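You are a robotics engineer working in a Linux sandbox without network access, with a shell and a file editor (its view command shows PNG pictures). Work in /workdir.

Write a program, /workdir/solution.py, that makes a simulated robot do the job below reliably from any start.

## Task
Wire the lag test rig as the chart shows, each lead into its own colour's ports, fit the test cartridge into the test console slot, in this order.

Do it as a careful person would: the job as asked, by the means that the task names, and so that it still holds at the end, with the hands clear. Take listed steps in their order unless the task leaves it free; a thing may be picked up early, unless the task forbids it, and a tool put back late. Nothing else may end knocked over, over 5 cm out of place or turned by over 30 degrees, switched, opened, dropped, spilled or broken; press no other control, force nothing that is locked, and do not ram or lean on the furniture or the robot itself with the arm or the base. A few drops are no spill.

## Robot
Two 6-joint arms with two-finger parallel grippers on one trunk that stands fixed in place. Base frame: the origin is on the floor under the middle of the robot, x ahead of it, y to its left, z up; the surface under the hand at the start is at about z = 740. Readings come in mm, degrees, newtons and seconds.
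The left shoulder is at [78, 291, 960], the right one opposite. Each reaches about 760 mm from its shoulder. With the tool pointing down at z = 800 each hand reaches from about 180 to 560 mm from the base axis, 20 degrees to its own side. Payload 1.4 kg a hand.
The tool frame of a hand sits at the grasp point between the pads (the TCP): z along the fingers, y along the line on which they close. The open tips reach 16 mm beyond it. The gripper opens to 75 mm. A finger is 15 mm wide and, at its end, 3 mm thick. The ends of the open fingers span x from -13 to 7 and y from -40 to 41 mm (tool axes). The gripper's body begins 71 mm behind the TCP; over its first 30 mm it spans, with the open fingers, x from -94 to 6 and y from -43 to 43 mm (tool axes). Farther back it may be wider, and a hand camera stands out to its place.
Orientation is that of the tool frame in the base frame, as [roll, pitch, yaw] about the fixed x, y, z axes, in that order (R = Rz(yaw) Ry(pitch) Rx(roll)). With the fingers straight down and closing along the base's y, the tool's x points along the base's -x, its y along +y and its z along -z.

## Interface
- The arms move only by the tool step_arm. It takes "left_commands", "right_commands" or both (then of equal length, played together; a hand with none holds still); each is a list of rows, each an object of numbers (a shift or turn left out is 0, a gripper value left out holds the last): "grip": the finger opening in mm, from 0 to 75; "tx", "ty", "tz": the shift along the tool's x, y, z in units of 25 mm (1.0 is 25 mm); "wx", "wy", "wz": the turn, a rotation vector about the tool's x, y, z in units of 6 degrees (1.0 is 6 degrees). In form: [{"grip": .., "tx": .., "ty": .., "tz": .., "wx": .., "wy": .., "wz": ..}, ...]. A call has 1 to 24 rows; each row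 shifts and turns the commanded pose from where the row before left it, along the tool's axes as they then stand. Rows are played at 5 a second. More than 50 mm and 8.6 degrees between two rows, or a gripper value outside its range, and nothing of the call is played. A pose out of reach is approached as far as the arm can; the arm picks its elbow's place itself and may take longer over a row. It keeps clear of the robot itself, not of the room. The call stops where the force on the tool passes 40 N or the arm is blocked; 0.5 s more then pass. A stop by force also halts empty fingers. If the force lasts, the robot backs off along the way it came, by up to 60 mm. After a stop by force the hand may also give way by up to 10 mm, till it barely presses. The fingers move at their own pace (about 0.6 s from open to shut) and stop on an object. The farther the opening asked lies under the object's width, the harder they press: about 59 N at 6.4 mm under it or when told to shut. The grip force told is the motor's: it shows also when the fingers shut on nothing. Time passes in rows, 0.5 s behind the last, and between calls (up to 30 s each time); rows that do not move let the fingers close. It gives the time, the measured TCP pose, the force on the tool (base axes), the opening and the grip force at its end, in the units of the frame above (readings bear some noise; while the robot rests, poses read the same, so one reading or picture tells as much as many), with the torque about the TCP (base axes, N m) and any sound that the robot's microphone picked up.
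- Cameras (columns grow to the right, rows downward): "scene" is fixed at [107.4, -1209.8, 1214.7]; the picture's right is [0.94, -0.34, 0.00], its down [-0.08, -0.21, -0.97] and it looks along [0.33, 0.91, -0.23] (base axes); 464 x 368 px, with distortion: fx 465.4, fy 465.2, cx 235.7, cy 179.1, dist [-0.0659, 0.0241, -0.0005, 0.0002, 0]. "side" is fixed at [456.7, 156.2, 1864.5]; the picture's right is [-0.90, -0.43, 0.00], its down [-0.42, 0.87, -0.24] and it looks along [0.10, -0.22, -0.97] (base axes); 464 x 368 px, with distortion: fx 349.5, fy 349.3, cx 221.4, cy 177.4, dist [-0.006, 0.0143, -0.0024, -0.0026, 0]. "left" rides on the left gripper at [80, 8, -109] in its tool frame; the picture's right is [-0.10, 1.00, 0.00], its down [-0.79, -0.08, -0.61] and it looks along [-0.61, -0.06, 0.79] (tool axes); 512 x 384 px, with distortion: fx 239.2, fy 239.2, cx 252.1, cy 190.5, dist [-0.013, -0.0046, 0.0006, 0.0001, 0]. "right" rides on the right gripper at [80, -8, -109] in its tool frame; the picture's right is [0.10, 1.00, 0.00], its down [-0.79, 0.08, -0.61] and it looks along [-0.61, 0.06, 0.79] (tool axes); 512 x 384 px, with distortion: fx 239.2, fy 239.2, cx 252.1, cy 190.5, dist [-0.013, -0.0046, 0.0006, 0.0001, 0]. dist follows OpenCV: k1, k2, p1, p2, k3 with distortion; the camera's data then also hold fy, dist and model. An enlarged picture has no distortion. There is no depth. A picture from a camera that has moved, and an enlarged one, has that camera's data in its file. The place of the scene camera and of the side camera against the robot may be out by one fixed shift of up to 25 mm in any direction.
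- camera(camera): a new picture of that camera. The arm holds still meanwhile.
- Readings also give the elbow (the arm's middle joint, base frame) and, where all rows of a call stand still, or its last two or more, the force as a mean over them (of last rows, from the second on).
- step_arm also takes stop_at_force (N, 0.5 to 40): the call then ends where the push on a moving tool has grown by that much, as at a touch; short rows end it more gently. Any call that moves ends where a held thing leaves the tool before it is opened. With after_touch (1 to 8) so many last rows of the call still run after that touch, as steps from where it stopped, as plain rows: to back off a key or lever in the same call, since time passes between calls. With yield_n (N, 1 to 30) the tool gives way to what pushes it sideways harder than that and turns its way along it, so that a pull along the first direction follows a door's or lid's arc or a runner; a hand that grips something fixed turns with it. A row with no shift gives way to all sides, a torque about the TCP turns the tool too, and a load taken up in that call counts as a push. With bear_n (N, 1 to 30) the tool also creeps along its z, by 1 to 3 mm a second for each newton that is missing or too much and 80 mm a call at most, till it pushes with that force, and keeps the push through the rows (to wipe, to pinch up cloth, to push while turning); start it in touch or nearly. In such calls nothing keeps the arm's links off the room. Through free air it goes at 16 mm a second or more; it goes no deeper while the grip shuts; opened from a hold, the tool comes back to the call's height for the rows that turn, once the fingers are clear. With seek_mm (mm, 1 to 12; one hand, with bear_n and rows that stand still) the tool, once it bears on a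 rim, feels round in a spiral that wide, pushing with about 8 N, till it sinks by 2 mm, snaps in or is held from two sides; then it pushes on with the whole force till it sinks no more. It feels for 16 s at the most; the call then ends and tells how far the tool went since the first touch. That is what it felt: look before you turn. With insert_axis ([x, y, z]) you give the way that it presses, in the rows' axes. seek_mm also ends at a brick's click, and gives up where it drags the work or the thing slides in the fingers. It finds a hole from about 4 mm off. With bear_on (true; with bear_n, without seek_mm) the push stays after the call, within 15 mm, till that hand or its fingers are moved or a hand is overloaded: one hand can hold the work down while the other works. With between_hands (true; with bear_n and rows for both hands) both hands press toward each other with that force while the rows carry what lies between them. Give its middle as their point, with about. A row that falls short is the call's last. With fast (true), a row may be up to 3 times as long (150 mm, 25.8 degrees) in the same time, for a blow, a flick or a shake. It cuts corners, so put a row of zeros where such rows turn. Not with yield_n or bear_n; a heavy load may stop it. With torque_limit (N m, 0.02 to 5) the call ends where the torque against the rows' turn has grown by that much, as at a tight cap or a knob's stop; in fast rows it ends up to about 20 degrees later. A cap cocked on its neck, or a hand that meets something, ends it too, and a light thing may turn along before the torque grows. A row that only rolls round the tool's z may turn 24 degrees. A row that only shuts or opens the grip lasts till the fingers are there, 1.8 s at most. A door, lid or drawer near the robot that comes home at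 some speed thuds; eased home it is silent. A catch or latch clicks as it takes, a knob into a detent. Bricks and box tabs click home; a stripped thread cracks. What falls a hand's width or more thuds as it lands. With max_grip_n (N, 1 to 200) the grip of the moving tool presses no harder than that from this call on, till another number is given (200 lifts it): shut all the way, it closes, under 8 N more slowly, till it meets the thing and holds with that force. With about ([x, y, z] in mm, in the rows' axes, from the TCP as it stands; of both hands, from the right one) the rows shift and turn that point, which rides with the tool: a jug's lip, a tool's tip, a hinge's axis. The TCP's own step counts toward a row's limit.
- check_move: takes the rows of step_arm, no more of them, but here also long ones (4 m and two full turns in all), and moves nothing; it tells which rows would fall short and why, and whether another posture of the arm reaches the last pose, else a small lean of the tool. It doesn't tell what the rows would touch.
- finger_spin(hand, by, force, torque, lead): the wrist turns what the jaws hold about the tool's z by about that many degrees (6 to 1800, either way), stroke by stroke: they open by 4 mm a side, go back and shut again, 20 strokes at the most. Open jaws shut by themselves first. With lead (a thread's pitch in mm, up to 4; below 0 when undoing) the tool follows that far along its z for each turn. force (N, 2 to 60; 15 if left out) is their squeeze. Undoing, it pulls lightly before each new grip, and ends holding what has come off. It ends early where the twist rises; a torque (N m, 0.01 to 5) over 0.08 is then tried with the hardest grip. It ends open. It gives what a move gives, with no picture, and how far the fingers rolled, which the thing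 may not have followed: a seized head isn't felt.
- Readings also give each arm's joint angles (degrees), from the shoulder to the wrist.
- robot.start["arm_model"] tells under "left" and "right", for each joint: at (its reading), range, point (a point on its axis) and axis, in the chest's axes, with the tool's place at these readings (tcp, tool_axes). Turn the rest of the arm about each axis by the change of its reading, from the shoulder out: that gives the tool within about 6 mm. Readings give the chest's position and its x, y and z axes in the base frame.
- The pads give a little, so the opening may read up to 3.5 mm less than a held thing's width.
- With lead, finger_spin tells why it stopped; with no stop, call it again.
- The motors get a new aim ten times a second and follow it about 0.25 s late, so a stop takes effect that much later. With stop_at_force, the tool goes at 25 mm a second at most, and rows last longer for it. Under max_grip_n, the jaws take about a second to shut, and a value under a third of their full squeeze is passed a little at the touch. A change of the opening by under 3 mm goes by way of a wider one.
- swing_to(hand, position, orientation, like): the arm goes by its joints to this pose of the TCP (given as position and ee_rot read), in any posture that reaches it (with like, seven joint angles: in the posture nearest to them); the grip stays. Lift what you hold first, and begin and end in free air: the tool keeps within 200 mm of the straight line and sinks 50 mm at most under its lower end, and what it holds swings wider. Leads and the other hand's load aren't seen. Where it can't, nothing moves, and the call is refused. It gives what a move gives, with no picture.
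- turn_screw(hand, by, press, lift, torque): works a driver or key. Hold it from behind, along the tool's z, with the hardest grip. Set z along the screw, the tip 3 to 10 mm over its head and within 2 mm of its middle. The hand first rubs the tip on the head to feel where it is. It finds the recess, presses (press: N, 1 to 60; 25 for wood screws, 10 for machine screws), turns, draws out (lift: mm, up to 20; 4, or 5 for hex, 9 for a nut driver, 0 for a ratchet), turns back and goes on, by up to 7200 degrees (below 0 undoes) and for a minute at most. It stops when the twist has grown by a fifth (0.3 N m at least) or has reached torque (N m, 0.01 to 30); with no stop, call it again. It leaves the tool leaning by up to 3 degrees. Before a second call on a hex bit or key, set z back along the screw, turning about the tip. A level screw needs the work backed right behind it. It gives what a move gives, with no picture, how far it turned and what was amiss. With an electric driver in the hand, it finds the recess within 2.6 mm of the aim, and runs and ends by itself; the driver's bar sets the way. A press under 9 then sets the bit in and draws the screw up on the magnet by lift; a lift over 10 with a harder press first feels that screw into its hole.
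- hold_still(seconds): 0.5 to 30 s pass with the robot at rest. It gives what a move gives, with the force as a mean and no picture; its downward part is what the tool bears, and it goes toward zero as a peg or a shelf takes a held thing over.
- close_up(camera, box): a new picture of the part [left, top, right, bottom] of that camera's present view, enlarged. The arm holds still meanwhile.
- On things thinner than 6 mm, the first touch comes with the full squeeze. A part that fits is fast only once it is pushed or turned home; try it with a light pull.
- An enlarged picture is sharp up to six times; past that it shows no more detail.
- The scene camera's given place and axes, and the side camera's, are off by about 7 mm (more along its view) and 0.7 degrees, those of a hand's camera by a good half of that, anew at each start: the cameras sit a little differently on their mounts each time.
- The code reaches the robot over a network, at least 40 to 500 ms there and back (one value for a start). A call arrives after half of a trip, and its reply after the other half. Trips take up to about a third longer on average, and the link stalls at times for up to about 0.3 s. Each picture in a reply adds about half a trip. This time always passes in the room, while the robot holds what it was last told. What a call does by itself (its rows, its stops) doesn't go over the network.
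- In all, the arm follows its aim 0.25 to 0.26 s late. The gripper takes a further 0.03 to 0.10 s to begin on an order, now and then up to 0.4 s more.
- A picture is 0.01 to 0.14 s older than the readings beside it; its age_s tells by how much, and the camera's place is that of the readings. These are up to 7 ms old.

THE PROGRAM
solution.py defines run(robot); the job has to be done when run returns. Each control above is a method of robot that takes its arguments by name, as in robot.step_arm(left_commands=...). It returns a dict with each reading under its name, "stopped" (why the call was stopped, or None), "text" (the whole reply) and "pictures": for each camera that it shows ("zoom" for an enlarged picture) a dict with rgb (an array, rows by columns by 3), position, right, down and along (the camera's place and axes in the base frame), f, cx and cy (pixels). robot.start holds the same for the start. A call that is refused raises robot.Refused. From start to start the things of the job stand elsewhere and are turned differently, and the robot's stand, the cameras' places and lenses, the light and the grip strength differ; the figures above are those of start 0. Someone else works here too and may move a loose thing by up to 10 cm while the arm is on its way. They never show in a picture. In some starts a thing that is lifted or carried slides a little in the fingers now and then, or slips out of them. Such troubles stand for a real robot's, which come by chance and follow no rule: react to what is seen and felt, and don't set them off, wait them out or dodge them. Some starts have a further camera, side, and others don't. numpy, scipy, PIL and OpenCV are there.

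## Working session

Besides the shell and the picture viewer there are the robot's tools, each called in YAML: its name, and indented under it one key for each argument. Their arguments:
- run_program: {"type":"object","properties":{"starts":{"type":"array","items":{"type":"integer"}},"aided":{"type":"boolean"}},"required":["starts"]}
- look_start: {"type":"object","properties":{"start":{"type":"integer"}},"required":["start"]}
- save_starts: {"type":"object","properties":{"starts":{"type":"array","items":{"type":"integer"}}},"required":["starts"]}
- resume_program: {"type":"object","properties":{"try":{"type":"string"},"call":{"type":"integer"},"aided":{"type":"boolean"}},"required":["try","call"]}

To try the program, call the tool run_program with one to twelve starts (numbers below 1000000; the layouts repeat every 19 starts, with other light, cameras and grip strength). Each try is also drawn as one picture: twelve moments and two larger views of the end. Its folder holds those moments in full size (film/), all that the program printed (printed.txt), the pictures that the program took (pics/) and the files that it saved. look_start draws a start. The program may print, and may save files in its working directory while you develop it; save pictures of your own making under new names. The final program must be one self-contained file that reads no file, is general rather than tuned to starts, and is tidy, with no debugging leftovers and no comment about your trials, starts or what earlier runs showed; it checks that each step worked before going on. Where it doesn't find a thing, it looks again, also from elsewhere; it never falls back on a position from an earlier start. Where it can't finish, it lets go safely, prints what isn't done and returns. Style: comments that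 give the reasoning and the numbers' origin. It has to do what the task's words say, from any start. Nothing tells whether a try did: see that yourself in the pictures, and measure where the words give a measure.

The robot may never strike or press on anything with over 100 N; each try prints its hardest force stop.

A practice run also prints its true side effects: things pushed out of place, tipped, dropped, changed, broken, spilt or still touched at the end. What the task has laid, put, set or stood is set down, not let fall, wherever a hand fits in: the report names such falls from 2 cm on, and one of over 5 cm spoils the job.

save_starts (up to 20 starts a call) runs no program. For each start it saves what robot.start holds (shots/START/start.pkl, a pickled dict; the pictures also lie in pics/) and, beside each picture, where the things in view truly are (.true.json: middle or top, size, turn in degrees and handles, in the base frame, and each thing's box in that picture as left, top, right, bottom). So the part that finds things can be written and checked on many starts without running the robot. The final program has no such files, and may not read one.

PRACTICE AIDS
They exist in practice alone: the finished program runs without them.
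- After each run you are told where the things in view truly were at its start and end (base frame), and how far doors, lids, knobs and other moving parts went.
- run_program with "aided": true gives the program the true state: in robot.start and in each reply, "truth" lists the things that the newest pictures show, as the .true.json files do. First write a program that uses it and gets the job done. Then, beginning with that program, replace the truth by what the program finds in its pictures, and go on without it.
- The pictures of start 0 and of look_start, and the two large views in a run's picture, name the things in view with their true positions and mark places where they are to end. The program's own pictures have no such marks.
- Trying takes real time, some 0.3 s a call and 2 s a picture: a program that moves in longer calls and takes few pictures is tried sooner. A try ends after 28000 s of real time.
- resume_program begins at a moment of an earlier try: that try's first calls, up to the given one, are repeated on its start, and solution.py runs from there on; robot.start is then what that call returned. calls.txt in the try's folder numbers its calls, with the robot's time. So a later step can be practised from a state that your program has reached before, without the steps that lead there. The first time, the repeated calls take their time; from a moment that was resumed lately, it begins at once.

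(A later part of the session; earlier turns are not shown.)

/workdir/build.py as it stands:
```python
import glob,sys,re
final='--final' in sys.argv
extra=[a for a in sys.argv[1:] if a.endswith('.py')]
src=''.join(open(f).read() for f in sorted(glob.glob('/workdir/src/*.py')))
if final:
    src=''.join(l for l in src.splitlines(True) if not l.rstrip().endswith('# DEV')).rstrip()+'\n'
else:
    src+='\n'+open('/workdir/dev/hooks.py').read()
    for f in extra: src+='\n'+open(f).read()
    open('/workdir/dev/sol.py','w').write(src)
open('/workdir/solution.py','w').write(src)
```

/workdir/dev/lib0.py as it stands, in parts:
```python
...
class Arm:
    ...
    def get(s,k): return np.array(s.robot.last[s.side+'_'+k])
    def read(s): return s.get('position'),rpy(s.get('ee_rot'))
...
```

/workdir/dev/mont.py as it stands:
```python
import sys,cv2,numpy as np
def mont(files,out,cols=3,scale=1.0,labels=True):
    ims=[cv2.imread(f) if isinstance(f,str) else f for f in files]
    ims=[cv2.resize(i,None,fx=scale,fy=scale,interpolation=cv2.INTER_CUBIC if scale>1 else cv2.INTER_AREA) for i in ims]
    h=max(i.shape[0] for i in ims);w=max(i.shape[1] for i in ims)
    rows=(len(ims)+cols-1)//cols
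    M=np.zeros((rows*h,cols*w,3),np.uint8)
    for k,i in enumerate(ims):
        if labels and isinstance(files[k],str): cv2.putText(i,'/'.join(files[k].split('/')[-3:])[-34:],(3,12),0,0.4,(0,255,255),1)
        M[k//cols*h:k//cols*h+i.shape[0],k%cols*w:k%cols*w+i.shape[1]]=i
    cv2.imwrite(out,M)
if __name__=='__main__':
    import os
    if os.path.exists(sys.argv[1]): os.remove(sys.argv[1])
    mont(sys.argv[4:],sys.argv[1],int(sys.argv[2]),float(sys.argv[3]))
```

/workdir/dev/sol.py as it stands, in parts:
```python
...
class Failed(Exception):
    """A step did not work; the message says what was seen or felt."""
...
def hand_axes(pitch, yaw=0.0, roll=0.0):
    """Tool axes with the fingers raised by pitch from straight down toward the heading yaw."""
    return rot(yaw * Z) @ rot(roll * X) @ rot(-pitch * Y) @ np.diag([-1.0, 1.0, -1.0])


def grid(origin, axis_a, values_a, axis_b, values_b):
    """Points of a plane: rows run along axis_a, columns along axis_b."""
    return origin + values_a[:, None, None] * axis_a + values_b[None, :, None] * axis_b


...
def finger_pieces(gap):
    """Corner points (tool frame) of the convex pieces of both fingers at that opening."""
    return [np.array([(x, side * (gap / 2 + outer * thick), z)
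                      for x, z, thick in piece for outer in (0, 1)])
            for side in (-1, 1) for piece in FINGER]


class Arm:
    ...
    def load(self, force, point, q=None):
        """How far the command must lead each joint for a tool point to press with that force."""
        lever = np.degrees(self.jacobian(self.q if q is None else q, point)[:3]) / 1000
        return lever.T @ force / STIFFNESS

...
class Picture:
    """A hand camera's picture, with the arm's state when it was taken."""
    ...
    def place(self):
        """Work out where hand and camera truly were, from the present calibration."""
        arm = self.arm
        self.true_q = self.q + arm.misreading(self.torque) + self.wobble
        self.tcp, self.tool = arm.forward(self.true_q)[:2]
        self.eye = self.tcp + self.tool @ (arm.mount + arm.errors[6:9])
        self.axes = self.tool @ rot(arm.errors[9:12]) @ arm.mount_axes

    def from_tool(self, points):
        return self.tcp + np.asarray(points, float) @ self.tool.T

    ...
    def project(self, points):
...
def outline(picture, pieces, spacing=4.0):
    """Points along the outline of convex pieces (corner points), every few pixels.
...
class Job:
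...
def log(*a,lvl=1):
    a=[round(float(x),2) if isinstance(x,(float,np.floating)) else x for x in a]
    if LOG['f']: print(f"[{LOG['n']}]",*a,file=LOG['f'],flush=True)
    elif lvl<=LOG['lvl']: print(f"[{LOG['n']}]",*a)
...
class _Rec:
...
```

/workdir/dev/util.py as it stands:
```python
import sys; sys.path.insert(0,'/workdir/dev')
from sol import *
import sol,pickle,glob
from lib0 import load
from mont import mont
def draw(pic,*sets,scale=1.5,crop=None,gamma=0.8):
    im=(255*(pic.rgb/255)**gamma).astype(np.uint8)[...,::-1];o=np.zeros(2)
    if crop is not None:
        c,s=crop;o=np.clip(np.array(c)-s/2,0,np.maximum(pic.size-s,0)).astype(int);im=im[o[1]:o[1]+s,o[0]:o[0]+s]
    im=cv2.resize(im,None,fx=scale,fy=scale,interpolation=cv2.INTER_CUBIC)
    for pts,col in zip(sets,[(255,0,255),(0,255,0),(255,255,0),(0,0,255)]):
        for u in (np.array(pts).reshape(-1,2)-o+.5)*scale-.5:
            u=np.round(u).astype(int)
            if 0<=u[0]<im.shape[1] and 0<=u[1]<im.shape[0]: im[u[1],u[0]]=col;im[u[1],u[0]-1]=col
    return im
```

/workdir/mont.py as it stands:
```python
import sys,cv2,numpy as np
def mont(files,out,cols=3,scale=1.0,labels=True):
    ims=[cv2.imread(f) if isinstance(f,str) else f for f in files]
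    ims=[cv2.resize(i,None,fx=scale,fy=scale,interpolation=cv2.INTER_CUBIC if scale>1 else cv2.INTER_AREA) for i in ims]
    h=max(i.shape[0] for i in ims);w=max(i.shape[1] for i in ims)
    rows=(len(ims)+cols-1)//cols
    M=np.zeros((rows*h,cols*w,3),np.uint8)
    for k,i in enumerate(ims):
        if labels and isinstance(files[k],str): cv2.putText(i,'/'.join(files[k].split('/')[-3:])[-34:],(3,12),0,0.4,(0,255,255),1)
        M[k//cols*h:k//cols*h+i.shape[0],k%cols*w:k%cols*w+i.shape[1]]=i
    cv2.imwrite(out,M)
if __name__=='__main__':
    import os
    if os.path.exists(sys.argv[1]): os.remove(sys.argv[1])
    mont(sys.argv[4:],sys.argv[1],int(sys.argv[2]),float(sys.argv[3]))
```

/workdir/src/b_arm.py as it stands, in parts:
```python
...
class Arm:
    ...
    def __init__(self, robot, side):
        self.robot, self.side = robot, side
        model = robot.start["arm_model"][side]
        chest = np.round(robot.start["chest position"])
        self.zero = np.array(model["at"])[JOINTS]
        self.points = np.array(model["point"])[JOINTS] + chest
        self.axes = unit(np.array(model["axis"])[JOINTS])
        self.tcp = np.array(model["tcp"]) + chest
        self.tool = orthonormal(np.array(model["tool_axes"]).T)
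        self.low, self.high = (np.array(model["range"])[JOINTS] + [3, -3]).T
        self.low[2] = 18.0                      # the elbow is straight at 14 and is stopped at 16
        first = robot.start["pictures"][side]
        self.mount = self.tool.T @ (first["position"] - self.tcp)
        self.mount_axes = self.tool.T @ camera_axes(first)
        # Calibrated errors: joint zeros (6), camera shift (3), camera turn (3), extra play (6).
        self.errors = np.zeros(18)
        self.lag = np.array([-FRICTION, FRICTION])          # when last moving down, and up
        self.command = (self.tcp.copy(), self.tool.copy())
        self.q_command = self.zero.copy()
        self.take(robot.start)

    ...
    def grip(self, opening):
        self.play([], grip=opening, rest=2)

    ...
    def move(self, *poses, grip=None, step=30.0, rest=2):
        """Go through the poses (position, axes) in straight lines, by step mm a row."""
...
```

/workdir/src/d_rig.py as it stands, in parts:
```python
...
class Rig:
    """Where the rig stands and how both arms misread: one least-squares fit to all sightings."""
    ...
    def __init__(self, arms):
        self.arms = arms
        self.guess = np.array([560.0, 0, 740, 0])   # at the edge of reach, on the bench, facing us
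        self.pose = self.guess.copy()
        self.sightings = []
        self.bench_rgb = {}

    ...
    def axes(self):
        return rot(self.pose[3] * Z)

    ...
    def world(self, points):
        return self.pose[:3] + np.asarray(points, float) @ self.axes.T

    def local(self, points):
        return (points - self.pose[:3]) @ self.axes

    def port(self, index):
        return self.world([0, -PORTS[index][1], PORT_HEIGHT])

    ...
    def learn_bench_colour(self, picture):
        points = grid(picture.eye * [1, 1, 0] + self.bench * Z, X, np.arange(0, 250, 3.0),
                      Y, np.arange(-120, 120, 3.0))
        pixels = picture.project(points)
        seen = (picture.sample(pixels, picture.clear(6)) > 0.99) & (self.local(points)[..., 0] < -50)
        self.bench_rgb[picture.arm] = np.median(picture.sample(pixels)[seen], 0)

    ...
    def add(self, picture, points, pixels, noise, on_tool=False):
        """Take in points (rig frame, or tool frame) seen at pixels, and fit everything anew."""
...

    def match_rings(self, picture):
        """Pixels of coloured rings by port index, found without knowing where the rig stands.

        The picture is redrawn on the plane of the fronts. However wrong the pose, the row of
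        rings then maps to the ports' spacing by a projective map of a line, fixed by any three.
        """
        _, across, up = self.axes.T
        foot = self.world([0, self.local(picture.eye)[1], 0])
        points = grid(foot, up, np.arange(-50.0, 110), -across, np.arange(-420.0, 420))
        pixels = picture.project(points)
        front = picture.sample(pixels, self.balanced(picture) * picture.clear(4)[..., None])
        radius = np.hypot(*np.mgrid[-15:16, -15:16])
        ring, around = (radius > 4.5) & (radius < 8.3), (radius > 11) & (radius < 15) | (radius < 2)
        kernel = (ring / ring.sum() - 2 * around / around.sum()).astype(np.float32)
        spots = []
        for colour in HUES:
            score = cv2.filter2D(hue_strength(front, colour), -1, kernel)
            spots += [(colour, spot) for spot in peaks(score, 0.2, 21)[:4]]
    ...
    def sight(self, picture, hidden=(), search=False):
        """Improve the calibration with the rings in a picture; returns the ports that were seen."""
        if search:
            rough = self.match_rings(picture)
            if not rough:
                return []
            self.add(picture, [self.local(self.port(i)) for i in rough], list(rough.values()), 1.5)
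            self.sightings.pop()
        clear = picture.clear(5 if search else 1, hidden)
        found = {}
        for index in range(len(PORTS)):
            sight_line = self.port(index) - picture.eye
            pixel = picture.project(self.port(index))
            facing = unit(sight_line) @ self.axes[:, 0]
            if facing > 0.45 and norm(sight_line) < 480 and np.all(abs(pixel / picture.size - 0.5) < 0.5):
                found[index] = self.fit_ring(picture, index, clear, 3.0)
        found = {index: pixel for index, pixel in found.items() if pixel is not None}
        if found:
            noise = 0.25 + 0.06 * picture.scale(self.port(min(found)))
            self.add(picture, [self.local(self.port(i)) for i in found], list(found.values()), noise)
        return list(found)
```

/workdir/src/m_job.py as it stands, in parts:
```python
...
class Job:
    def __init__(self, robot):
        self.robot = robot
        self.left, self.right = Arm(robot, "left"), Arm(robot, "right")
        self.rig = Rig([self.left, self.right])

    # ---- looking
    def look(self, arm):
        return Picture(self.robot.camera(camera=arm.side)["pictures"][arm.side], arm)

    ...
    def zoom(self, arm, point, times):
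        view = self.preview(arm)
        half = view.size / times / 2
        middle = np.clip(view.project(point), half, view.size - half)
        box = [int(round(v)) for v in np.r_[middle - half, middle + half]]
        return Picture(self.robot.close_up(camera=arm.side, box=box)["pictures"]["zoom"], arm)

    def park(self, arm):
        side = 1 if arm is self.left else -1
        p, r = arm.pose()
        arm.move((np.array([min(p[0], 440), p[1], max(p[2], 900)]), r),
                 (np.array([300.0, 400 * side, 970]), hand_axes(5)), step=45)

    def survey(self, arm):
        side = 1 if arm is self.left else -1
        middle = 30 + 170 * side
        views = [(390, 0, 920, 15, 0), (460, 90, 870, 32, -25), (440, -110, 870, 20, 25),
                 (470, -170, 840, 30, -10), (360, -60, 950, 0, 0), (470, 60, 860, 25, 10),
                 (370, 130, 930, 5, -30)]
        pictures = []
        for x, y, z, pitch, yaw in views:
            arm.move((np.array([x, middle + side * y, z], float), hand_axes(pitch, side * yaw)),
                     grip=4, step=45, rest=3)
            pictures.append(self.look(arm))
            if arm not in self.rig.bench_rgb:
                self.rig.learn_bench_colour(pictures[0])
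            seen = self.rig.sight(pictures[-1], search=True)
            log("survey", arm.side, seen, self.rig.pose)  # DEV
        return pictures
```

View /workdir/start0/pics/000_side.png

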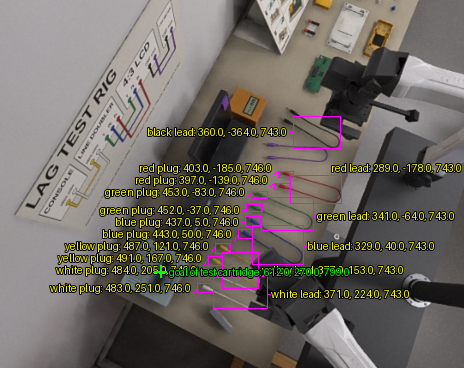

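View /workdir/start0/pics/000_scene.png

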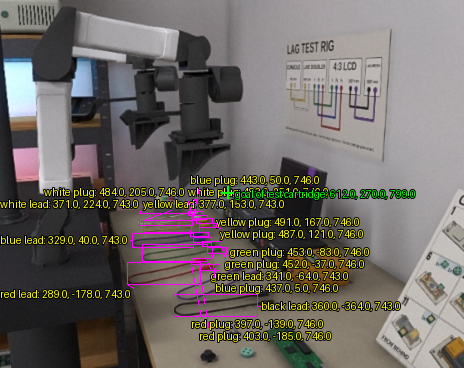

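```bash
cd /workdir && ls shots/0 shots/0/pics runs runs/007_start0 runs/007_start0/film runs/007_start8/pics && cat runs/007_start0/log.txt | cut -c1-600 && cat runs/007_start8/log.txt | grep -v ring | cut -c1-200; cat runs/007_start16/log.txt | grep -v ring | cut -c1-200
```

```text
runs:
002_start0
003_start0
004_start0
004_start11
004_start8
005_start0
006_start0
007_start0
007_start11
007_start16
007_start8

runs/007_start0:
calls.txt
film
film.png
log.pkl
log.txt
pics
printed.txt
solution.py

runs/007_start0/film:
00_0s.png
01_0s.png
02_0s.png
03_0s.png
04_0s.png
05_0s.png
06_2s.png
07_2s.png
08_2s.png
09_2s.png
10_2s.png
11_2s.png

runs/007_start8/pics:
000_left.json
000_left.png
000_right.json
000_right.png
000_scene.json
000_scene.png
000_side.json
000_side.png
003_right.json
003_right.png
006_right.json
006_right.png
009_right.json
009_right.png
011_right.json
011_right.png
014_right.json
014_right.png
016_right.json
016_right.png
019_right.json
019_right.png
021_zoom.json
021_zoom.png
023_zoom.json
023_zoom.png
025_zoom.json
025_zoom.png
029_left.json
029_left.png
032_left.json
032_left.png
034_left.json
034_left.png
037_left.json
037_left.png
039_left.json
039_left.png
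042_left.json
042_left.png
044_left.json
044_left.png
046_zoom.json
046_zoom.png
049_zoom.json
049_zoom.png
051_zoom.json
051_zoom.png
054_zoom.json
054_zoom.png
055_left.json
055_left.png
057_zoom.json
057_zoom.png
058_left.json
058_left.png

shots/0:
pics
start.pkl

shots/0/pics:
000_left.json
000_left.png
000_left.true.json
000_right.json
000_right.png
000_right.true.json
000_scene.json
000_scene.png
000_scene.true.json
000_side.json
000_side.png
000_side.true.json
[1] STOP t: 2.3
left_position: [304.3, 368.8, 977.9]
left_ee_rot: [179.1, 6.2, 175.6]
left_wrist_force: [0.0, -1.1, -0.3]
left_wrist_torque: [0.04, -0.09, -0.07]
left_finger_gap: 74.9
left_grip_force: 0.1
left_joint angles: [-13.4, -0.6, 0.0, 104.9, 69.5, 89.0, -17.7]
left_elbow: [77.1, 304.0, 1224.0]
right_position: [306.2, -301.3, 1002.1]
right_ee_rot: [-179.7, 0.1, -179.2]
right_wrist_force: [0.2, 0.6, 0.4]
right_wrist_torque: [-0.01, -0.02, 0.02]
right_finger_gap: 74.9
right_grip_force: 0.0
right_joint angles: [0.0, 4.0, 0.0, 95.4, 80.5, 90.3, -0.8]
right_elbow: [97.9, -300.0, 1222.9]
left joints allow a turn about the tool's z of: [100.0, -140.0]
the left forearm leant on something, up to 26 N
chest position: [0.1, -0.2, 960.1]
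chest axes: [[1.0, 0.0, 0.0], [0.0, 1.0, 0.0001], [0.0, -0.0001, 1.0]]
stops so far: 1
stopped in row 8 (left hand): the arm was blocked (forearm on something outside); the commanded pose is now the measured one
[3] survey right [3, 4, 5, 6, 7, 8, 9, 11, 12, 13] [569.95 335.26 740.82  -2.22]
[5] survey right [6, 7, 8, 9, 10, 11, 12, 13] [560.16 339.75 738.72  -1.05]
[7] survey right [3, 4, 5, 6, 7, 8, 10, 11, 12, 13] [549.03 342.56 737.78  -0.  ]
[9] survey right [0, 1, 2, 3, 4, 5, 6, 7, 8, 9, 10] [548.05 342.01 736.94   0.24]
[11] survey right [3, 4, 5, 6, 11, 12, 13] [548.51 342.18 736.83   0.24]
[13] survey right [7, 8, 9, 10, 11, 12, 13] [544.8  341.11 736.8    0.2 ]
[15] survey right [] [544.8  341.11 736.8    0.2 ]
[24] survey left [0, 1, 4, 5, 6, 7, 8, 9] [550.46 336.82 736.43  -0.31]
[26] survey left [0, 1, 2, 3, 4, 5, 6, 7] [554.36 333.87 736.48  -0.66]
[28] survey left [0, 1, 2, 5, 6, 7, 8, 9] [564.73 325.77 737.39  -1.58]
[30] survey left [2, 3, 4, 5, 6, 7, 8, 9, 10, 11, 12, 13] [570.87 320.29 738.44  -2.11]
[32] survey left [] [570.87 320.29 738.44  -2.11]
[34] survey left [0, 1, 2, 3, 4, 5, 6] [570.25 320.2  739.53  -2.03]
[36] survey left [] [570.25 320.2  739.53  -2.03]
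[42] the left hand cannot reach [497. 135. 856.]
[48] [ 1.61 -0.29  0.   -2.27 -0.89  0.94 -5.04 -0.85  5.65  0.25 -0.51 -0.09 -0.05 -0.    0.   -0.   -0.02  0.  ]
[48] [-2.51  0.12  0.36  1.57 -1.45 -2.42 -3.97 -1.36  1.4   0.35 -0.32 -0.21 -0.01  0.    0.    0.   -0.01  0.01]
[3] survey right [] [560.   0. 740.   0.]
[5] survey right [] [560.   0. 740.   0.]
[7] survey right [] [560.   0. 740.   0.]
[9] survey right [] [560.   0. 740.   0.]
[11] survey right [] [560.   0. 740.   0.]
[13] survey right [] [560.   0. 740.   0.]
[15] survey right [] [560.   0. 740.   0.]
[24] survey left [] [560.   0. 740.   0.]
[26] survey left [] [560.   0. 740.   0.]
[28] survey left [] [560.   0. 740.   0.]
[30] survey left [4, 5, 6, 7, 8, 9, 10, 11, 12] [507.53 389.66 738.93   0.33]
[32] survey left [] [507.53 389.66 738.93   0.33]
[34] survey left [0, 1, 2, 3, 4, 5, 6] [504.96 389.38 737.15  -0.09]
[36] survey left [] [504.96 389.38 737.15  -0.09]
[51] [ 0.08  0.13  0.29 -0.14 -0.31 -0.93 -0.4  -3.4  -4.03 -0.17 -0.4   0.22 -0.    0.    0.   -0.    0.   -0.01]
[51] [0. 0. 0. 0. 0. 0. 0. 0. 0. 0. 0. 0. 0. 0. 0. 0. 0. 0.]
```

```bash
cd /workdir && python3 mont.py tmp/a.png 4 0.8 $(ls runs/007_start16/pics/*_right.png runs/007_start16/pics/*_left.png) && ls runs/007_start16/pics/*_right.png runs/007_start16/pics/*_left.png
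```

```text
runs/007_start16/pics/000_left.png
runs/007_start16/pics/000_right.png
runs/007_start16/pics/003_right.png
runs/007_start16/pics/006_right.png
runs/007_start16/pics/009_right.png
runs/007_start16/pics/011_right.png
runs/007_start16/pics/014_right.png
runs/007_start16/pics/016_right.png
runs/007_start16/pics/019_right.png
runs/007_start16/pics/030_left.png
runs/007_start16/pics/032_left.png
runs/007_start16/pics/035_left.png
runs/007_start16/pics/037_left.png
runs/007_start16/pics/040_left.png
runs/007_start16/pics/042_left.png
runs/007_start16/pics/045_left.png
runs/007_start16/pics/055_left.png
runs/007_start16/pics/059_left.png
runs/007_start16/pics/063_left.png
```

View /workdir/tmp/a.png

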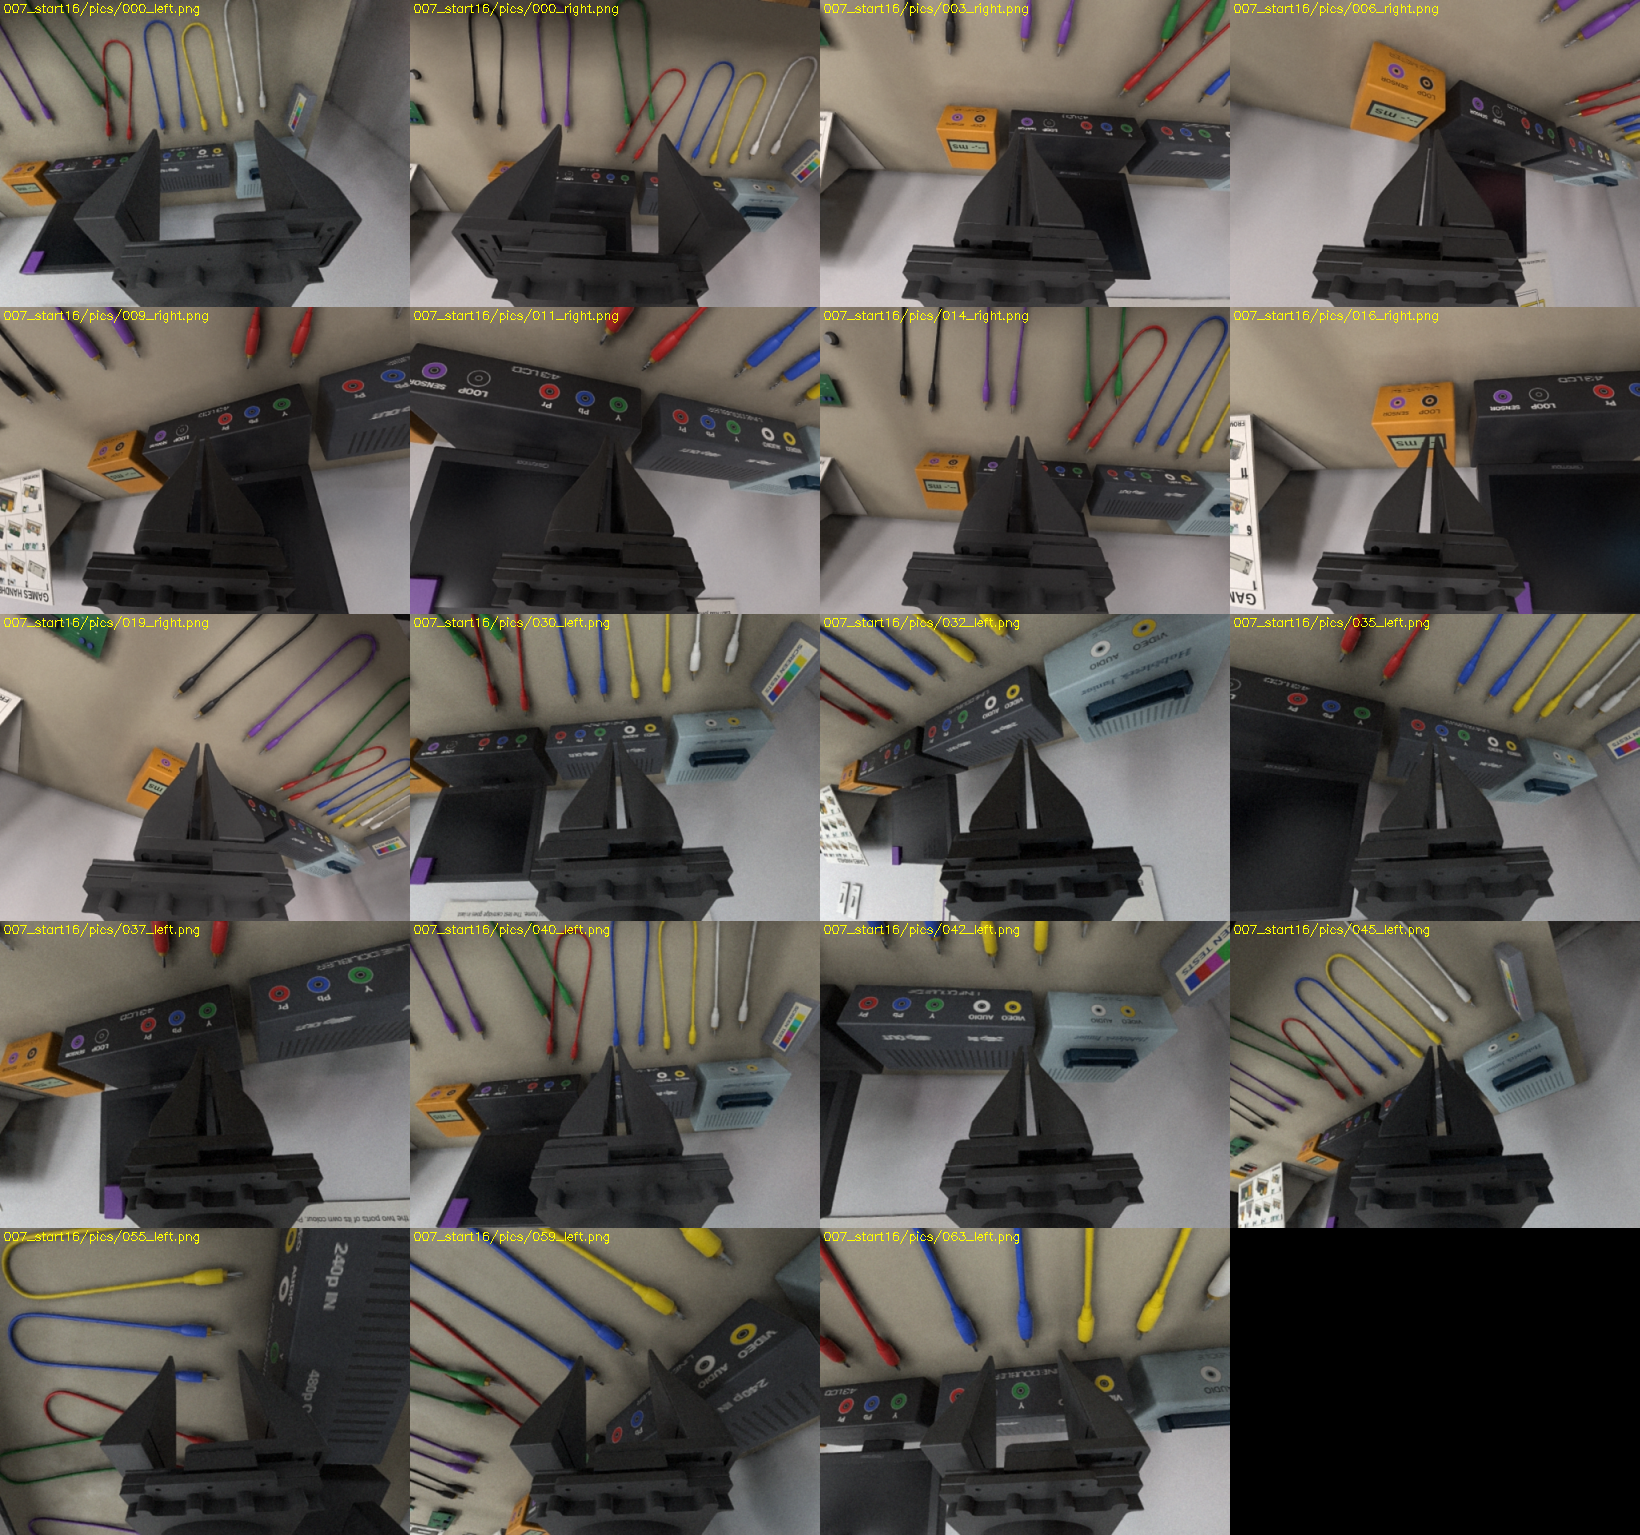

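```bash
cd /workdir && python3 - <<'E'
import re
s=open('src/d_rig.py').read()
s=s.replace('''    def match_rings(self, picture):
        """Pixels of coloured rings by port index, found without knowing where the rig stands.

        The picture is redrawn on the plane of the fronts. However wrong the pose, the row of
        rings then maps to the ports' spacing by a projective map of a line, fixed by any three.
        """
        _, across, up = self.axes.T
        foot = self.world([0, self.local(picture.eye)[1], 0])
        points = grid(foot, up, np.arange(-50.0, 110), -across, np.arange(-420.0, 420))
''','''    def match_rings(self, picture, depth):
        """Pixels of coloured rings by port index, found without knowing where the rig stands.

        The picture is redrawn on a plane that far behind the supposed fronts. However wrong the
        pose, the row of rings then maps to the ports' spacing by a projective map of a line,
        which any three of them fix.
        """
        _, across, up = self.axes.T
        foot = self.world([depth, self.local(picture.eye)[1], 0])
        points = grid(foot, up, np.arange(-40.0, 100), -across, np.arange(-420.0, 420))
''')
s=s.replace('''            rough = self.match_rings(picture)
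''','''            depths = (0, -25, 25) if self.sightings else (0, -30, 30, -60, 60, -90, -120)
            rough = max((self.match_rings(picture, depth) for depth in depths), key=len)
''')
s=s.replace("[560.0, 0, 740, 0]","[550.0, 340, 737, 0]")
open('src/d_rig.py','w').write(s)
E
python3 build.py && cat > dev/t_start.py <<'E'
from util import *
import json,time
class R: pass
for k in range(19):
    r=R();r.start=pickle.load(open(f'/workdir/shots/{k}/start.pkl','rb'))
    j=Job(r);out=[];t=time.time()
    for arm in (j.left,j.right):
        p=Picture(r.start['pictures'][arm.side],arm)
        j.rig.learn_bench_colour(p)
        out.append(len(j.rig.sight(p,search=True)))
    T=json.load(open(f'/workdir/shots/{k}/pics/000_side.true.json'))
    T=T if isinstance(T,list) else T.get('things',T)
    pl=np.array([t['centre'] for t in T if 'plug' in t['name']])
    print(k,out,j.rig.pose,'plug x',pl[:,0].min(),pl[:,0].max(),'ymax',pl[:,1].max(),'z',pl[:,2].min(),'L',np.round(r.start['left_position']),'R',np.round(r.start['right_position']),round(time.time()-t,1))
E
cd dev && python3 t_start.py
```

```text
0 [0, 0] [550. 340. 737.   0.] plug x 397.0 491.0 ymax 251.0 z 746.0 L [ 287.  169. 1007.] R [ 306. -302. 1002.] 0.8
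1 [0, 0] [544.84 345.03 737.46   1.85] plug x 371.0 505.0 ymax 387.0 z 746.0 L [332. 216. 984.] R [266. -49. 984.] 0.8
2 [0, 0] [550. 340. 737.   0.] plug x 409.0 508.0 ymax 393.0 z 746.0 L [ 274.  190. 1022.] R [ 290. -417.  981.] 0.8
3 [0, 0] [550. 340. 737.   0.] plug x 418.0 511.0 ymax 316.0 z 746.0 L [310. 246. 983.] R [ 283. -424.  981.] 0.8
4 [0, 0] [550. 340. 737.   0.] plug x 396.0 480.0 ymax 304.0 z 746.0 L [332. 216. 983.] R [ 281. -433.  982.] 0.8
5 [0, 0] [550. 340. 737.   0.] plug x 428.0 460.0 ymax 425.0 z 746.0 L [ 316.  236. 1023.] R [ 299. -395.  977.] 0.8
6 [0, 0] [550. 340. 737.   0.] plug x 387.0 518.0 ymax 305.0 z 746.0 L [334. 213. 983.] R [ 282. -427.  980.] 0.9
7 [0, 0] [587.2  379.02 736.05  -1.37] plug x 399.0 498.0 ymax 357.0 z 746.0 L [288. 271. 983.] R [263. -58. 985.] 0.9
8 [0, 0] [550. 340. 737.   0.] plug x 429.0 511.0 ymax 355.0 z 746.0 L [314. 242. 983.] R [ 286. -424.  980.] 0.9
9 [0, 0] [550. 340. 737.   0.] plug x 429.0 509.0 ymax 299.0 z 746.0 L [339. 205. 985.] R [ 284. -425.  980.] 0.8
10 [0, 0] [550. 340. 737.   0.] plug x 386.0 507.0 ymax 253.0 z 746.0 L [ 300.  143. 1022.] R [ 306. -301. 1020.] 0.8
11 [0, 0] [550. 340. 737.   0.] plug x 381.0 508.0 ymax 306.0 z 746.0 L [ 297.  264. 1006.] R [ 297. -399.  980.] 0.8
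12 [0, 0] [497.71 392.79 735.32   0.69] plug x 362.0 462.0 ymax 347.0 z 746.0 L [ 296.  260. 1025.] R [ 298. -397.  982.] 0.9
13 [0, 0] [550. 340. 737.   0.] plug x 428.0 514.0 ymax 353.0 z 746.0 L [321. 289. 983.] R [ 296. -404.  979.] 0.9
14 [0, 0] [550. 340. 737.   0.] plug x 385.0 518.0 ymax 355.0 z 746.0 L [316. 238. 983.] R [ 284. -422.  980.] 0.9
15 [0, 0] [573.39 371.26 736.31   0.53] plug x 421.0 511.0 ymax 355.0 z 746.0 L [305. 289. 984.] R [267. -50. 985.] 0.9
16 [4, 0] [503.16 390.81 736.86   0.62] plug x 358.0 459.0 ymax 356.0 z 746.0 L [ 316.  240. 1007.] R [271.  -9. 986.] 0.7
17 [4, 0] [504.49 336.93 738.83   0.35] plug x 364.0 440.0 ymax 301.0 z 746.0 L [351. 252. 984.] R [ 287. -421.  980.] 0.7
18 [0, 0] [591.87 320.96 736.44  -4.68] plug x 415.0 508.0 ymax 323.0 z 746.0 L [295. 157. 984.] R [265. -63. 984.] 0.8
```

```bash
cd /workdir/dev && cat > t1.py <<'E'
from util import *
class R: pass
def loadrun(d):
    L=load(f'/workdir/runs/{d}/log.pkl');r=R();r.start=L[0][2];j=Job(r)
    out,pose,err,sd=pickle.load(open(f'/workdir/runs/{d}/out.pkl','rb'))
    j.rig.pose=pose
    for a in j.rig.arms:a.errors=err[a.side]
    res=[]
    for kind,side,dic,*rest in out:
        p=Picture.__new__(Picture);p.__dict__.update(dic);p.arm=getattr(j,side);res.append((kind,p,*rest))
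    return j,res,sd
if __name__=='__main__':
  ims=[]
  for d in ('007_start8','007_start11'):
    j,res,sd=loadrun(d);print(j.rig.pose,sd[:4]);print(sd[4:22]);print(sd[22:]);print(j.left.errors,j.right.errors,sep='\n')
    for k in res:
        if k[0]=='finger':
            p=k[1];pts=outline(p,[p.from_tool(x) for x in finger_pieces(p.gap)])[0]
            ims.append(draw(p,p.project(pts),scale=1,gamma=0.55))
  cv2.imwrite('/workdir/tmp/a.png',np.vstack([np.hstack(ims[i:i+3]) for i in range(0,12,3)]))
E
rm ../tmp/a.png; python3 t1.py; cat ../shots/7/pics/000_side.true.json | head -c 600
```

```text
[570.56 319.68 738.71  -2.06] [0.91 1.5  1.66 0.17]
[0.18 0.19 0.22 0.21 0.15 0.47 0.61 1.14 1.07 0.14 0.12 0.46 0.02 0.   0.   0.   0.04 0.05]
[0.18 0.24 0.36 0.32 0.18 0.47 0.73 1.25 1.28 0.18 0.13 0.46 0.03 0.   0.   0.   0.05 0.05]
[ 1.61 -0.29  0.   -2.27 -0.89  0.94 -5.04 -0.85  5.65  0.25 -0.51 -0.09 -0.05 -0.    0.   -0.   -0.02  0.  ]
[-2.51  0.12  0.36  1.57 -1.45 -2.42 -3.97 -1.36  1.4   0.35 -0.32 -0.21 -0.01  0.    0.    0.   -0.01  0.01]
[555.24 388.43 737.54  -0.03] [1.05 1.67 1.59 0.19]
[0.2  0.21 0.19 0.17 0.15 0.47 0.63 1.19 1.01 0.14 0.12 0.46 0.03 0.   0.   0.   0.04 0.05]
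[0.18 0.24 0.4  0.37 0.19 0.48 1.13 1.37 1.61 0.18 0.15 0.46 0.03 0.   0.   0.   0.05 0.05]
[ 0.28  0.01  0.11  0.41  0.51 -0.63  2.71  1.65 -3.5   0.35  0.47  0.02  0.01  0.    0.    0.    0.01 -0.01]
[-0.15  0.35  0.04 -0.31 -0.18  1.81 -3.05  3.93 -2.83  0.31 -0.46  0.07  0.03  0.    0.   -0.    0.02 -0.01]
{"time_s": 0.0, "things": [{"name": "yellow lead", "centre": [333.0, 233.0, 744.0], "corners": [[418.0, 244.0, 746.0], [259.0, 246.0, 748.0], [262.0, 216.0, 745.0], [424.0, 224.0, 746.0]], "top_z": 748.0, "box": [145, 173, 175, 210]}, {"name": "yellow plug", "centre": [442.0, 244.0, 746.0], "size": [12.0, 12.0, 52.0], "yaw": -89.0, "tilt": 90, "foot_top_z": [739.0, 752.0], "box": [170, 163, 177, 173]}, {"name": "yellow plug", "centre": [447.0, 226.0, 746.0], "size": [12.0, 12.0, 52.0], "yaw": -85.0, "tilt": 90, "foot_top_z": [739.0, 753.0], "box": [175, 164, 182, 176]}, {"name": "white lead", 
```

View /workdir/tmp/a.png

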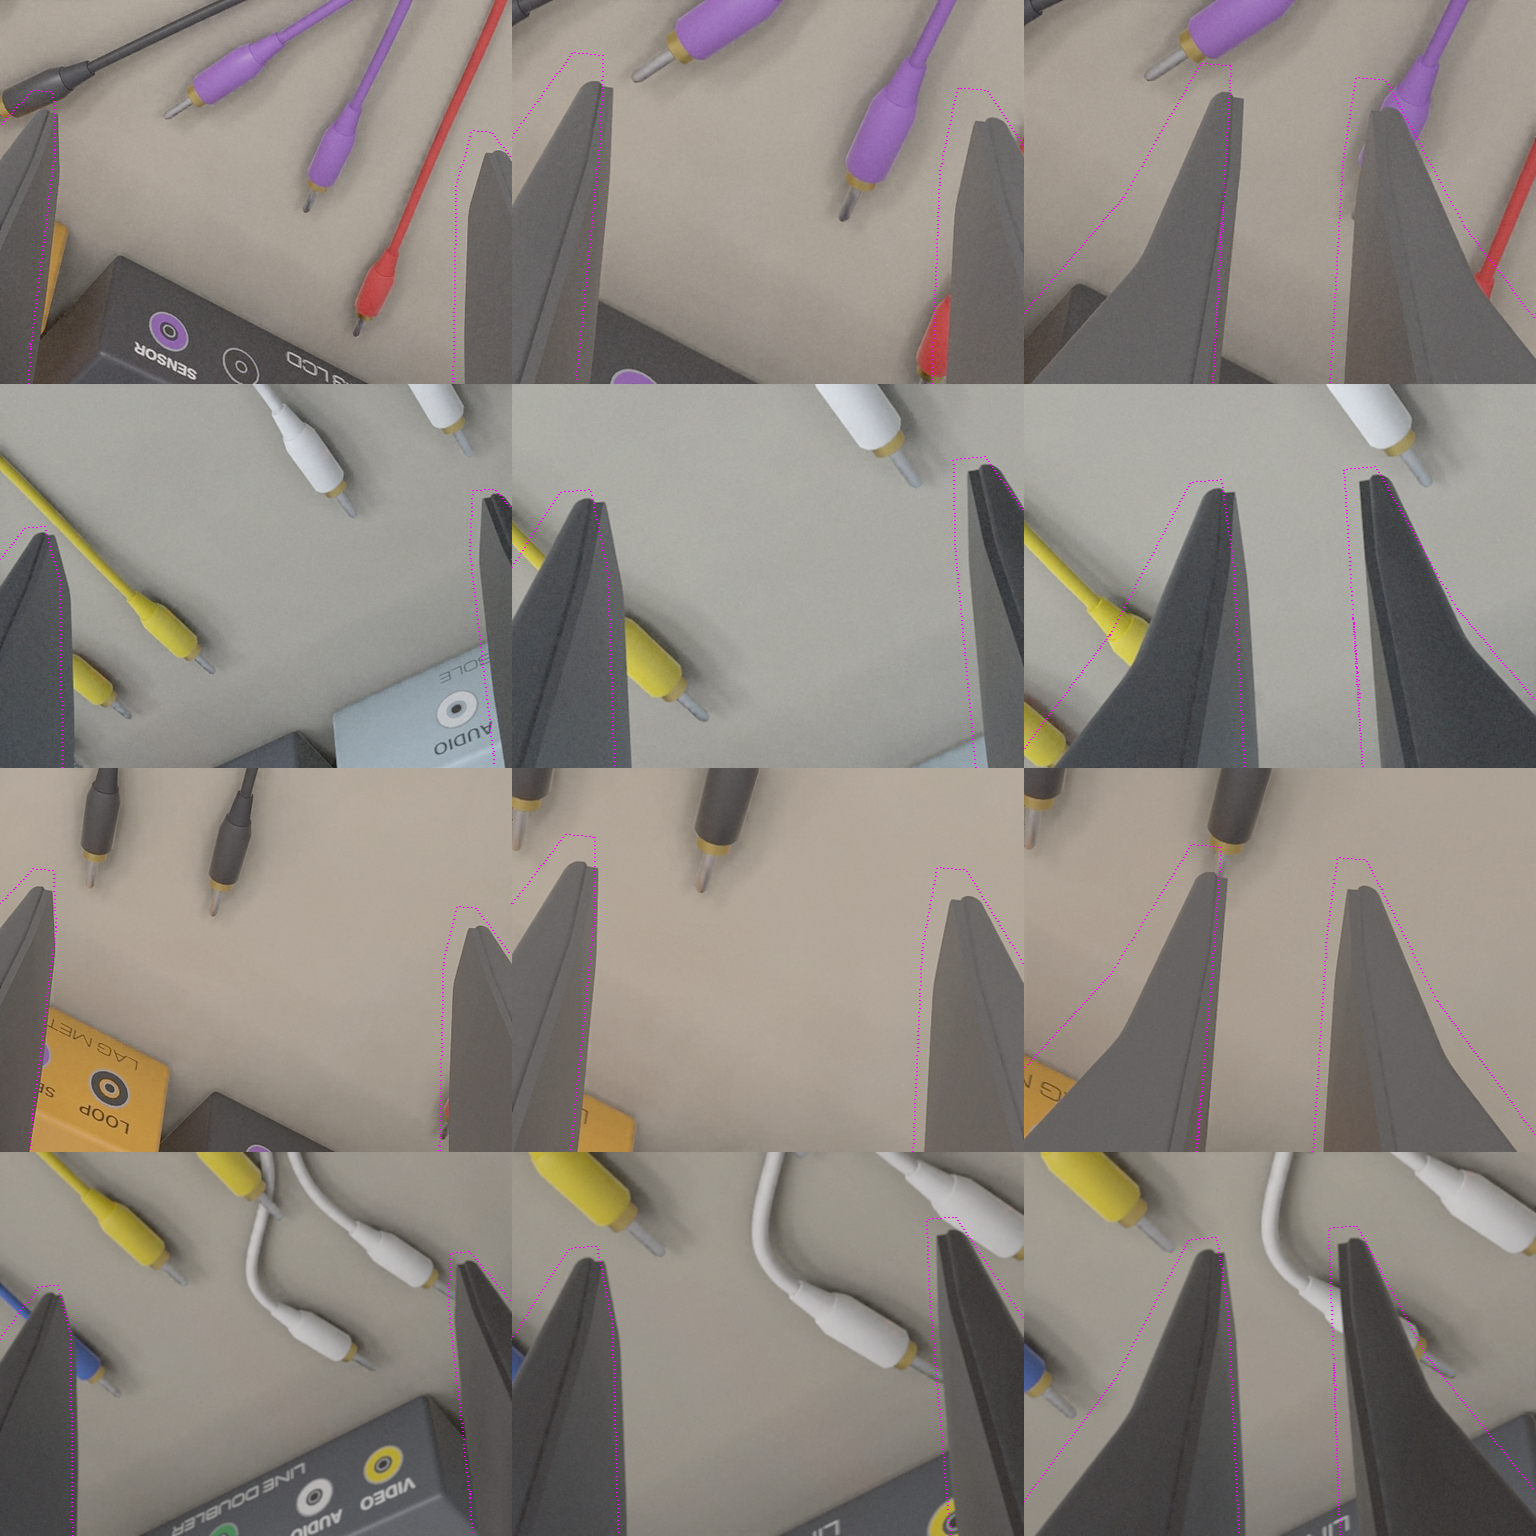

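```bash
cd /workdir && python3 - <<'E'
s=open('src/m_job.py').read()
i=s.index('    def park(self, arm):')
s=s[:i]+'''    def park(self, arm):
        """Up, then straight ahead of its own shoulder: clear of the other arm and of the shelves."""
        p, r = arm.pose()
        arm.move((np.array([min(p[0], 440), p[1], max(p[2], 900)]), r),
                 (np.array([280, arm.points[0][1] - 15 * arm.sign, 980]), hand_axes(5)), step=45)

    def middle(self, arm):
        """The middle, along the rig, of the seven ports on that arm's side."""
        return -320 + 177 * arm.sign

    def survey(self, arm):
        """Calibrate the arm by looking at the rings in various postures."""
        rig = self.rig
        for x, y, z in [(380, 170, 880), (400, 70, 870), (350, 220, 890), (440, 140, 880)]:
            arm.move((np.array([x, 20 + arm.sign * y, z], float), hand_axes(32)), grip=4, step=45, rest=3)
            picture = self.look(arm)
            if arm not in rig.bench_rgb:
                rig.learn_bench_colour(arm.first_picture)
            seen = rig.sight(picture, search=True)
            log("first", arm.side, seen, rig.pose)  # DEV
            if len(seen) >= 5:
                break
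        else:
            raise Failed(f"the {arm.side} camera does not find the rig's ports")
        # Before the fronts, outward from the middle, above the bench, pitch, heading outward.
        for x, y, z, pitch, yaw in [(120, -100, 130, 20, 25), (90, -160, 100, 30, -10),
                                    (190, -40, 200, 15, 0), (90, 60, 120, 22, 10),
                                    (110, 110, 130, 32, -25), (160, 110, 150, 15, -40)]:
            arm.move((rig.world([-x, self.middle(arm) + arm.sign * y, z]),
                      hand_axes(pitch, arm.sign * yaw)), step=45, rest=3)
            seen = rig.sight(self.look(arm), search=True)
            log("survey", arm.side, seen, rig.pose)  # DEV


'''
s=s.replace('''        self.rig = Rig([self.left, self.right])
''','''        self.rig = Rig([self.left, self.right])
        for arm in self.rig.arms:
            self.rig.learn_bench_colour(Picture(robot.start["pictures"][arm.side], arm))
''').replace('''            if arm not in rig.bench_rgb:
                rig.learn_bench_colour(arm.first_picture)
''','')
open('src/m_job.py','w').write(s)
s=open('src/b_arm.py').read()
s=s.replace('''        self.robot, self.side = robot, side
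''','''        self.robot, self.side, self.sign = robot, side, 1 if side == "left" else -1
''')
open('src/b_arm.py','w').write(s)
s=open('src/d_rig.py').read()
s=s.replace('''            if not rough:
                return []
            self.add(picture, [self.local(self.port(i)) for i in rough], list(rough.values()), 1.5)
            self.sightings.pop()
''','''            log("  rough", list(rough))  # DEV
            if rough:
                self.add(picture, [self.local(self.port(i)) for i in rough], list(rough.values()), 1.5)
                self.sightings.pop()
            elif not any(shot.arm is picture.arm for shot, *_ in self.sightings):
                return []
''')
open('src/d_rig.py','w').write(s)
E
cat > dev/exp2.py <<'E'
def run(robot):
    robot=_Rec(robot);j=Job(robot);keep=[];rig=j.rig
    truth=[t for t in robot.start['truth'] if 'plug' in t['name']]
    def go(arm,*poses,**k):
        try: arm.move(*poses,step=45,rest=3,**k);return True
        except Failed as e: log(e);return False
    try:
      j.park(j.right);j.park(j.left)
      for arm in (j.right,j.left):
        j.survey(arm)
        if go(arm,(rig.world([-155,j.middle(arm),260]),hand_axes(0))):
            for dy in (-110,110): keep.append(('over',j.zoom(arm,rig.world([-130,j.middle(arm)+dy,0]),2)))
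            T=sorted(truth,key=lambda t:abs(t['centre'][1]-arm.pose()[0][1]-40*(arm.sign<0)))[0]
            c=np.array(T['centre']);c[2]=rig.bench+6;yaw=T['yaw']+90
            keep.append(('plug',j.zoom(arm,c,6),c,yaw))
            arm.grip(32);p,r=arm.pose()
            keep.append(('finger',j.zoom(arm,p+r@[0,0,5],6)))
            for pitch,dy,h in((0,-50*arm.sign,70),(25,0,40)):
                R=hand_axes(pitch,yaw+dy)
                if go(arm,(c+[0,0,130],R),(c+[0,0,h+11],R),grip=32 if h>50 else 18):
                    keep.append(('plug',j.zoom(arm,c,5),c,yaw))
            p,r=arm.pose();keep.append(('finger',j.zoom(arm,p+r@[0,0,5],6)))
            rig.sight(j.look(arm))
            go(arm,(p+[0,0,90],r),grip=4)
        if arm is j.left:
            for x,y,z,pitch,yaw in ((-120,-40,200,0,45),(-60,-50,170,0,85),(-150,20,170,10,10)):
                if go(arm,(rig.world([x,y,z]),hand_axes(pitch,yaw))):
                    keep.append(('cartw',j.look(arm)));keep.append(('cart',j.zoom(arm,rig.world([-90,60,30]),2)))
            for x,y,z,pitch,yaw in ((-10,-18,150,20,0),(0,10,150,20,-35)):
                if go(arm,(rig.world([x,y,z]),hand_axes(pitch,yaw))):
                    keep.append(('slot',j.zoom(arm,rig.world([52,-18,60]),3)));rig.sight(j.look(arm))
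        j.park(arm)
    except Failed as e: print(e)
    for k in keep:k[1].place()
    for a in j.rig.arms: a.robot=None;log(a.errors)
    print(rig.pose)
    out=[(k[0],k[1].arm.side,{n:v for n,v in k[1].__dict__.items() if n!='arm'},*k[2:]) for k in keep]
    _pickle.dump((out,j.rig.pose,{a.side:a.errors for a in j.rig.arms},np.sqrt(np.diag(j.rig.cov))),open('out.pkl','wb'))
E
python3 build.py dev/exp2.py; python3 - <<'E'
import sys; sys.path.insert(0,'/workdir/dev')
from lib0 import load
L=load('/workdir/runs/007_start16/log.pkl')
print([(t['name'],t['centre'],t.get('yaw')) for t in L[0][2]['truth']]); print(L[0][2]['arm_model']['left'])
E
df -h /workdir | tail -1
```

```text
[('yellow lead', [341.0, 240.0, 743.0], None), ('yellow plug', [450.0, 276.0, 746.0], -83.0), ('yellow plug', [455.0, 230.0, 746.0], -83.0), ('white lead', [307.0, 316.0, 743.0], None), ('white plug', [414.0, 356.0, 746.0], -81.0), ('white plug', [421.0, 310.0, 746.0], -81.0), ('green lead', [256.0, 15.0, 743.0], None), ('green plug', [358.0, 67.0, 746.0], -74.0), ('green plug', [371.0, 20.0, 746.0], -76.0), ('blue lead', [330.0, 167.0, 743.0], None), ('blue plug', [443.0, 183.0, 746.0], -93.0), ('blue plug', [441.0, 137.0, 746.0], -93.0), ('red lead', [346.0, 71.0, 743.0], None), ('red plug', [459.0, 55.0, 746.0], -110.0), ('red plug', [444.0, 12.0, 746.0], -110.0), ('black lead', [281.0, -234.0, 743.0], None)]
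{'at': [11.73, 7.57, 0.0, 90.3, 82.11, 90.54, 11.43], 'range': [[-148.0, 173.0], [-88.0, 118.0], [0.0, 0.0], [2.0, 175.0], [-88.0, 88.0], [2.0, 178.0], [-118.0, 118.0]], 'point': [[60.0, 300.0, -40.9], [79.6, 295.9, 0.0], [79.6, 295.9, 0.0], [113.6, 288.8, 261.7], [359.3, 237.9, 287.6], [398.0, 229.8, 213.6], [359.4, 238.2, 178.3]], 'axis': [[0.0, 0.0, -1.0], [0.2032, 0.9791, 0.0], [0.0, 0.0, 0.0], [0.2032, 0.9791, 0.0], [0.2032, 0.9791, 0.0], [0.9791, -0.2032, 0.0005], [-0.0024, -0.0091, 1.0]], 'slides': [False, False, False, False, False, False, False], 'tcp': [315.7, 239.6, 47.2], 'tool_axes': [[-1.0, 0.0051, -0.0023], [0.0051, 0.9999, 0.0091], [0.0024, 0.0091, -1.0]]}
/dev/vda        252G  1.9G   80G   3% /
```

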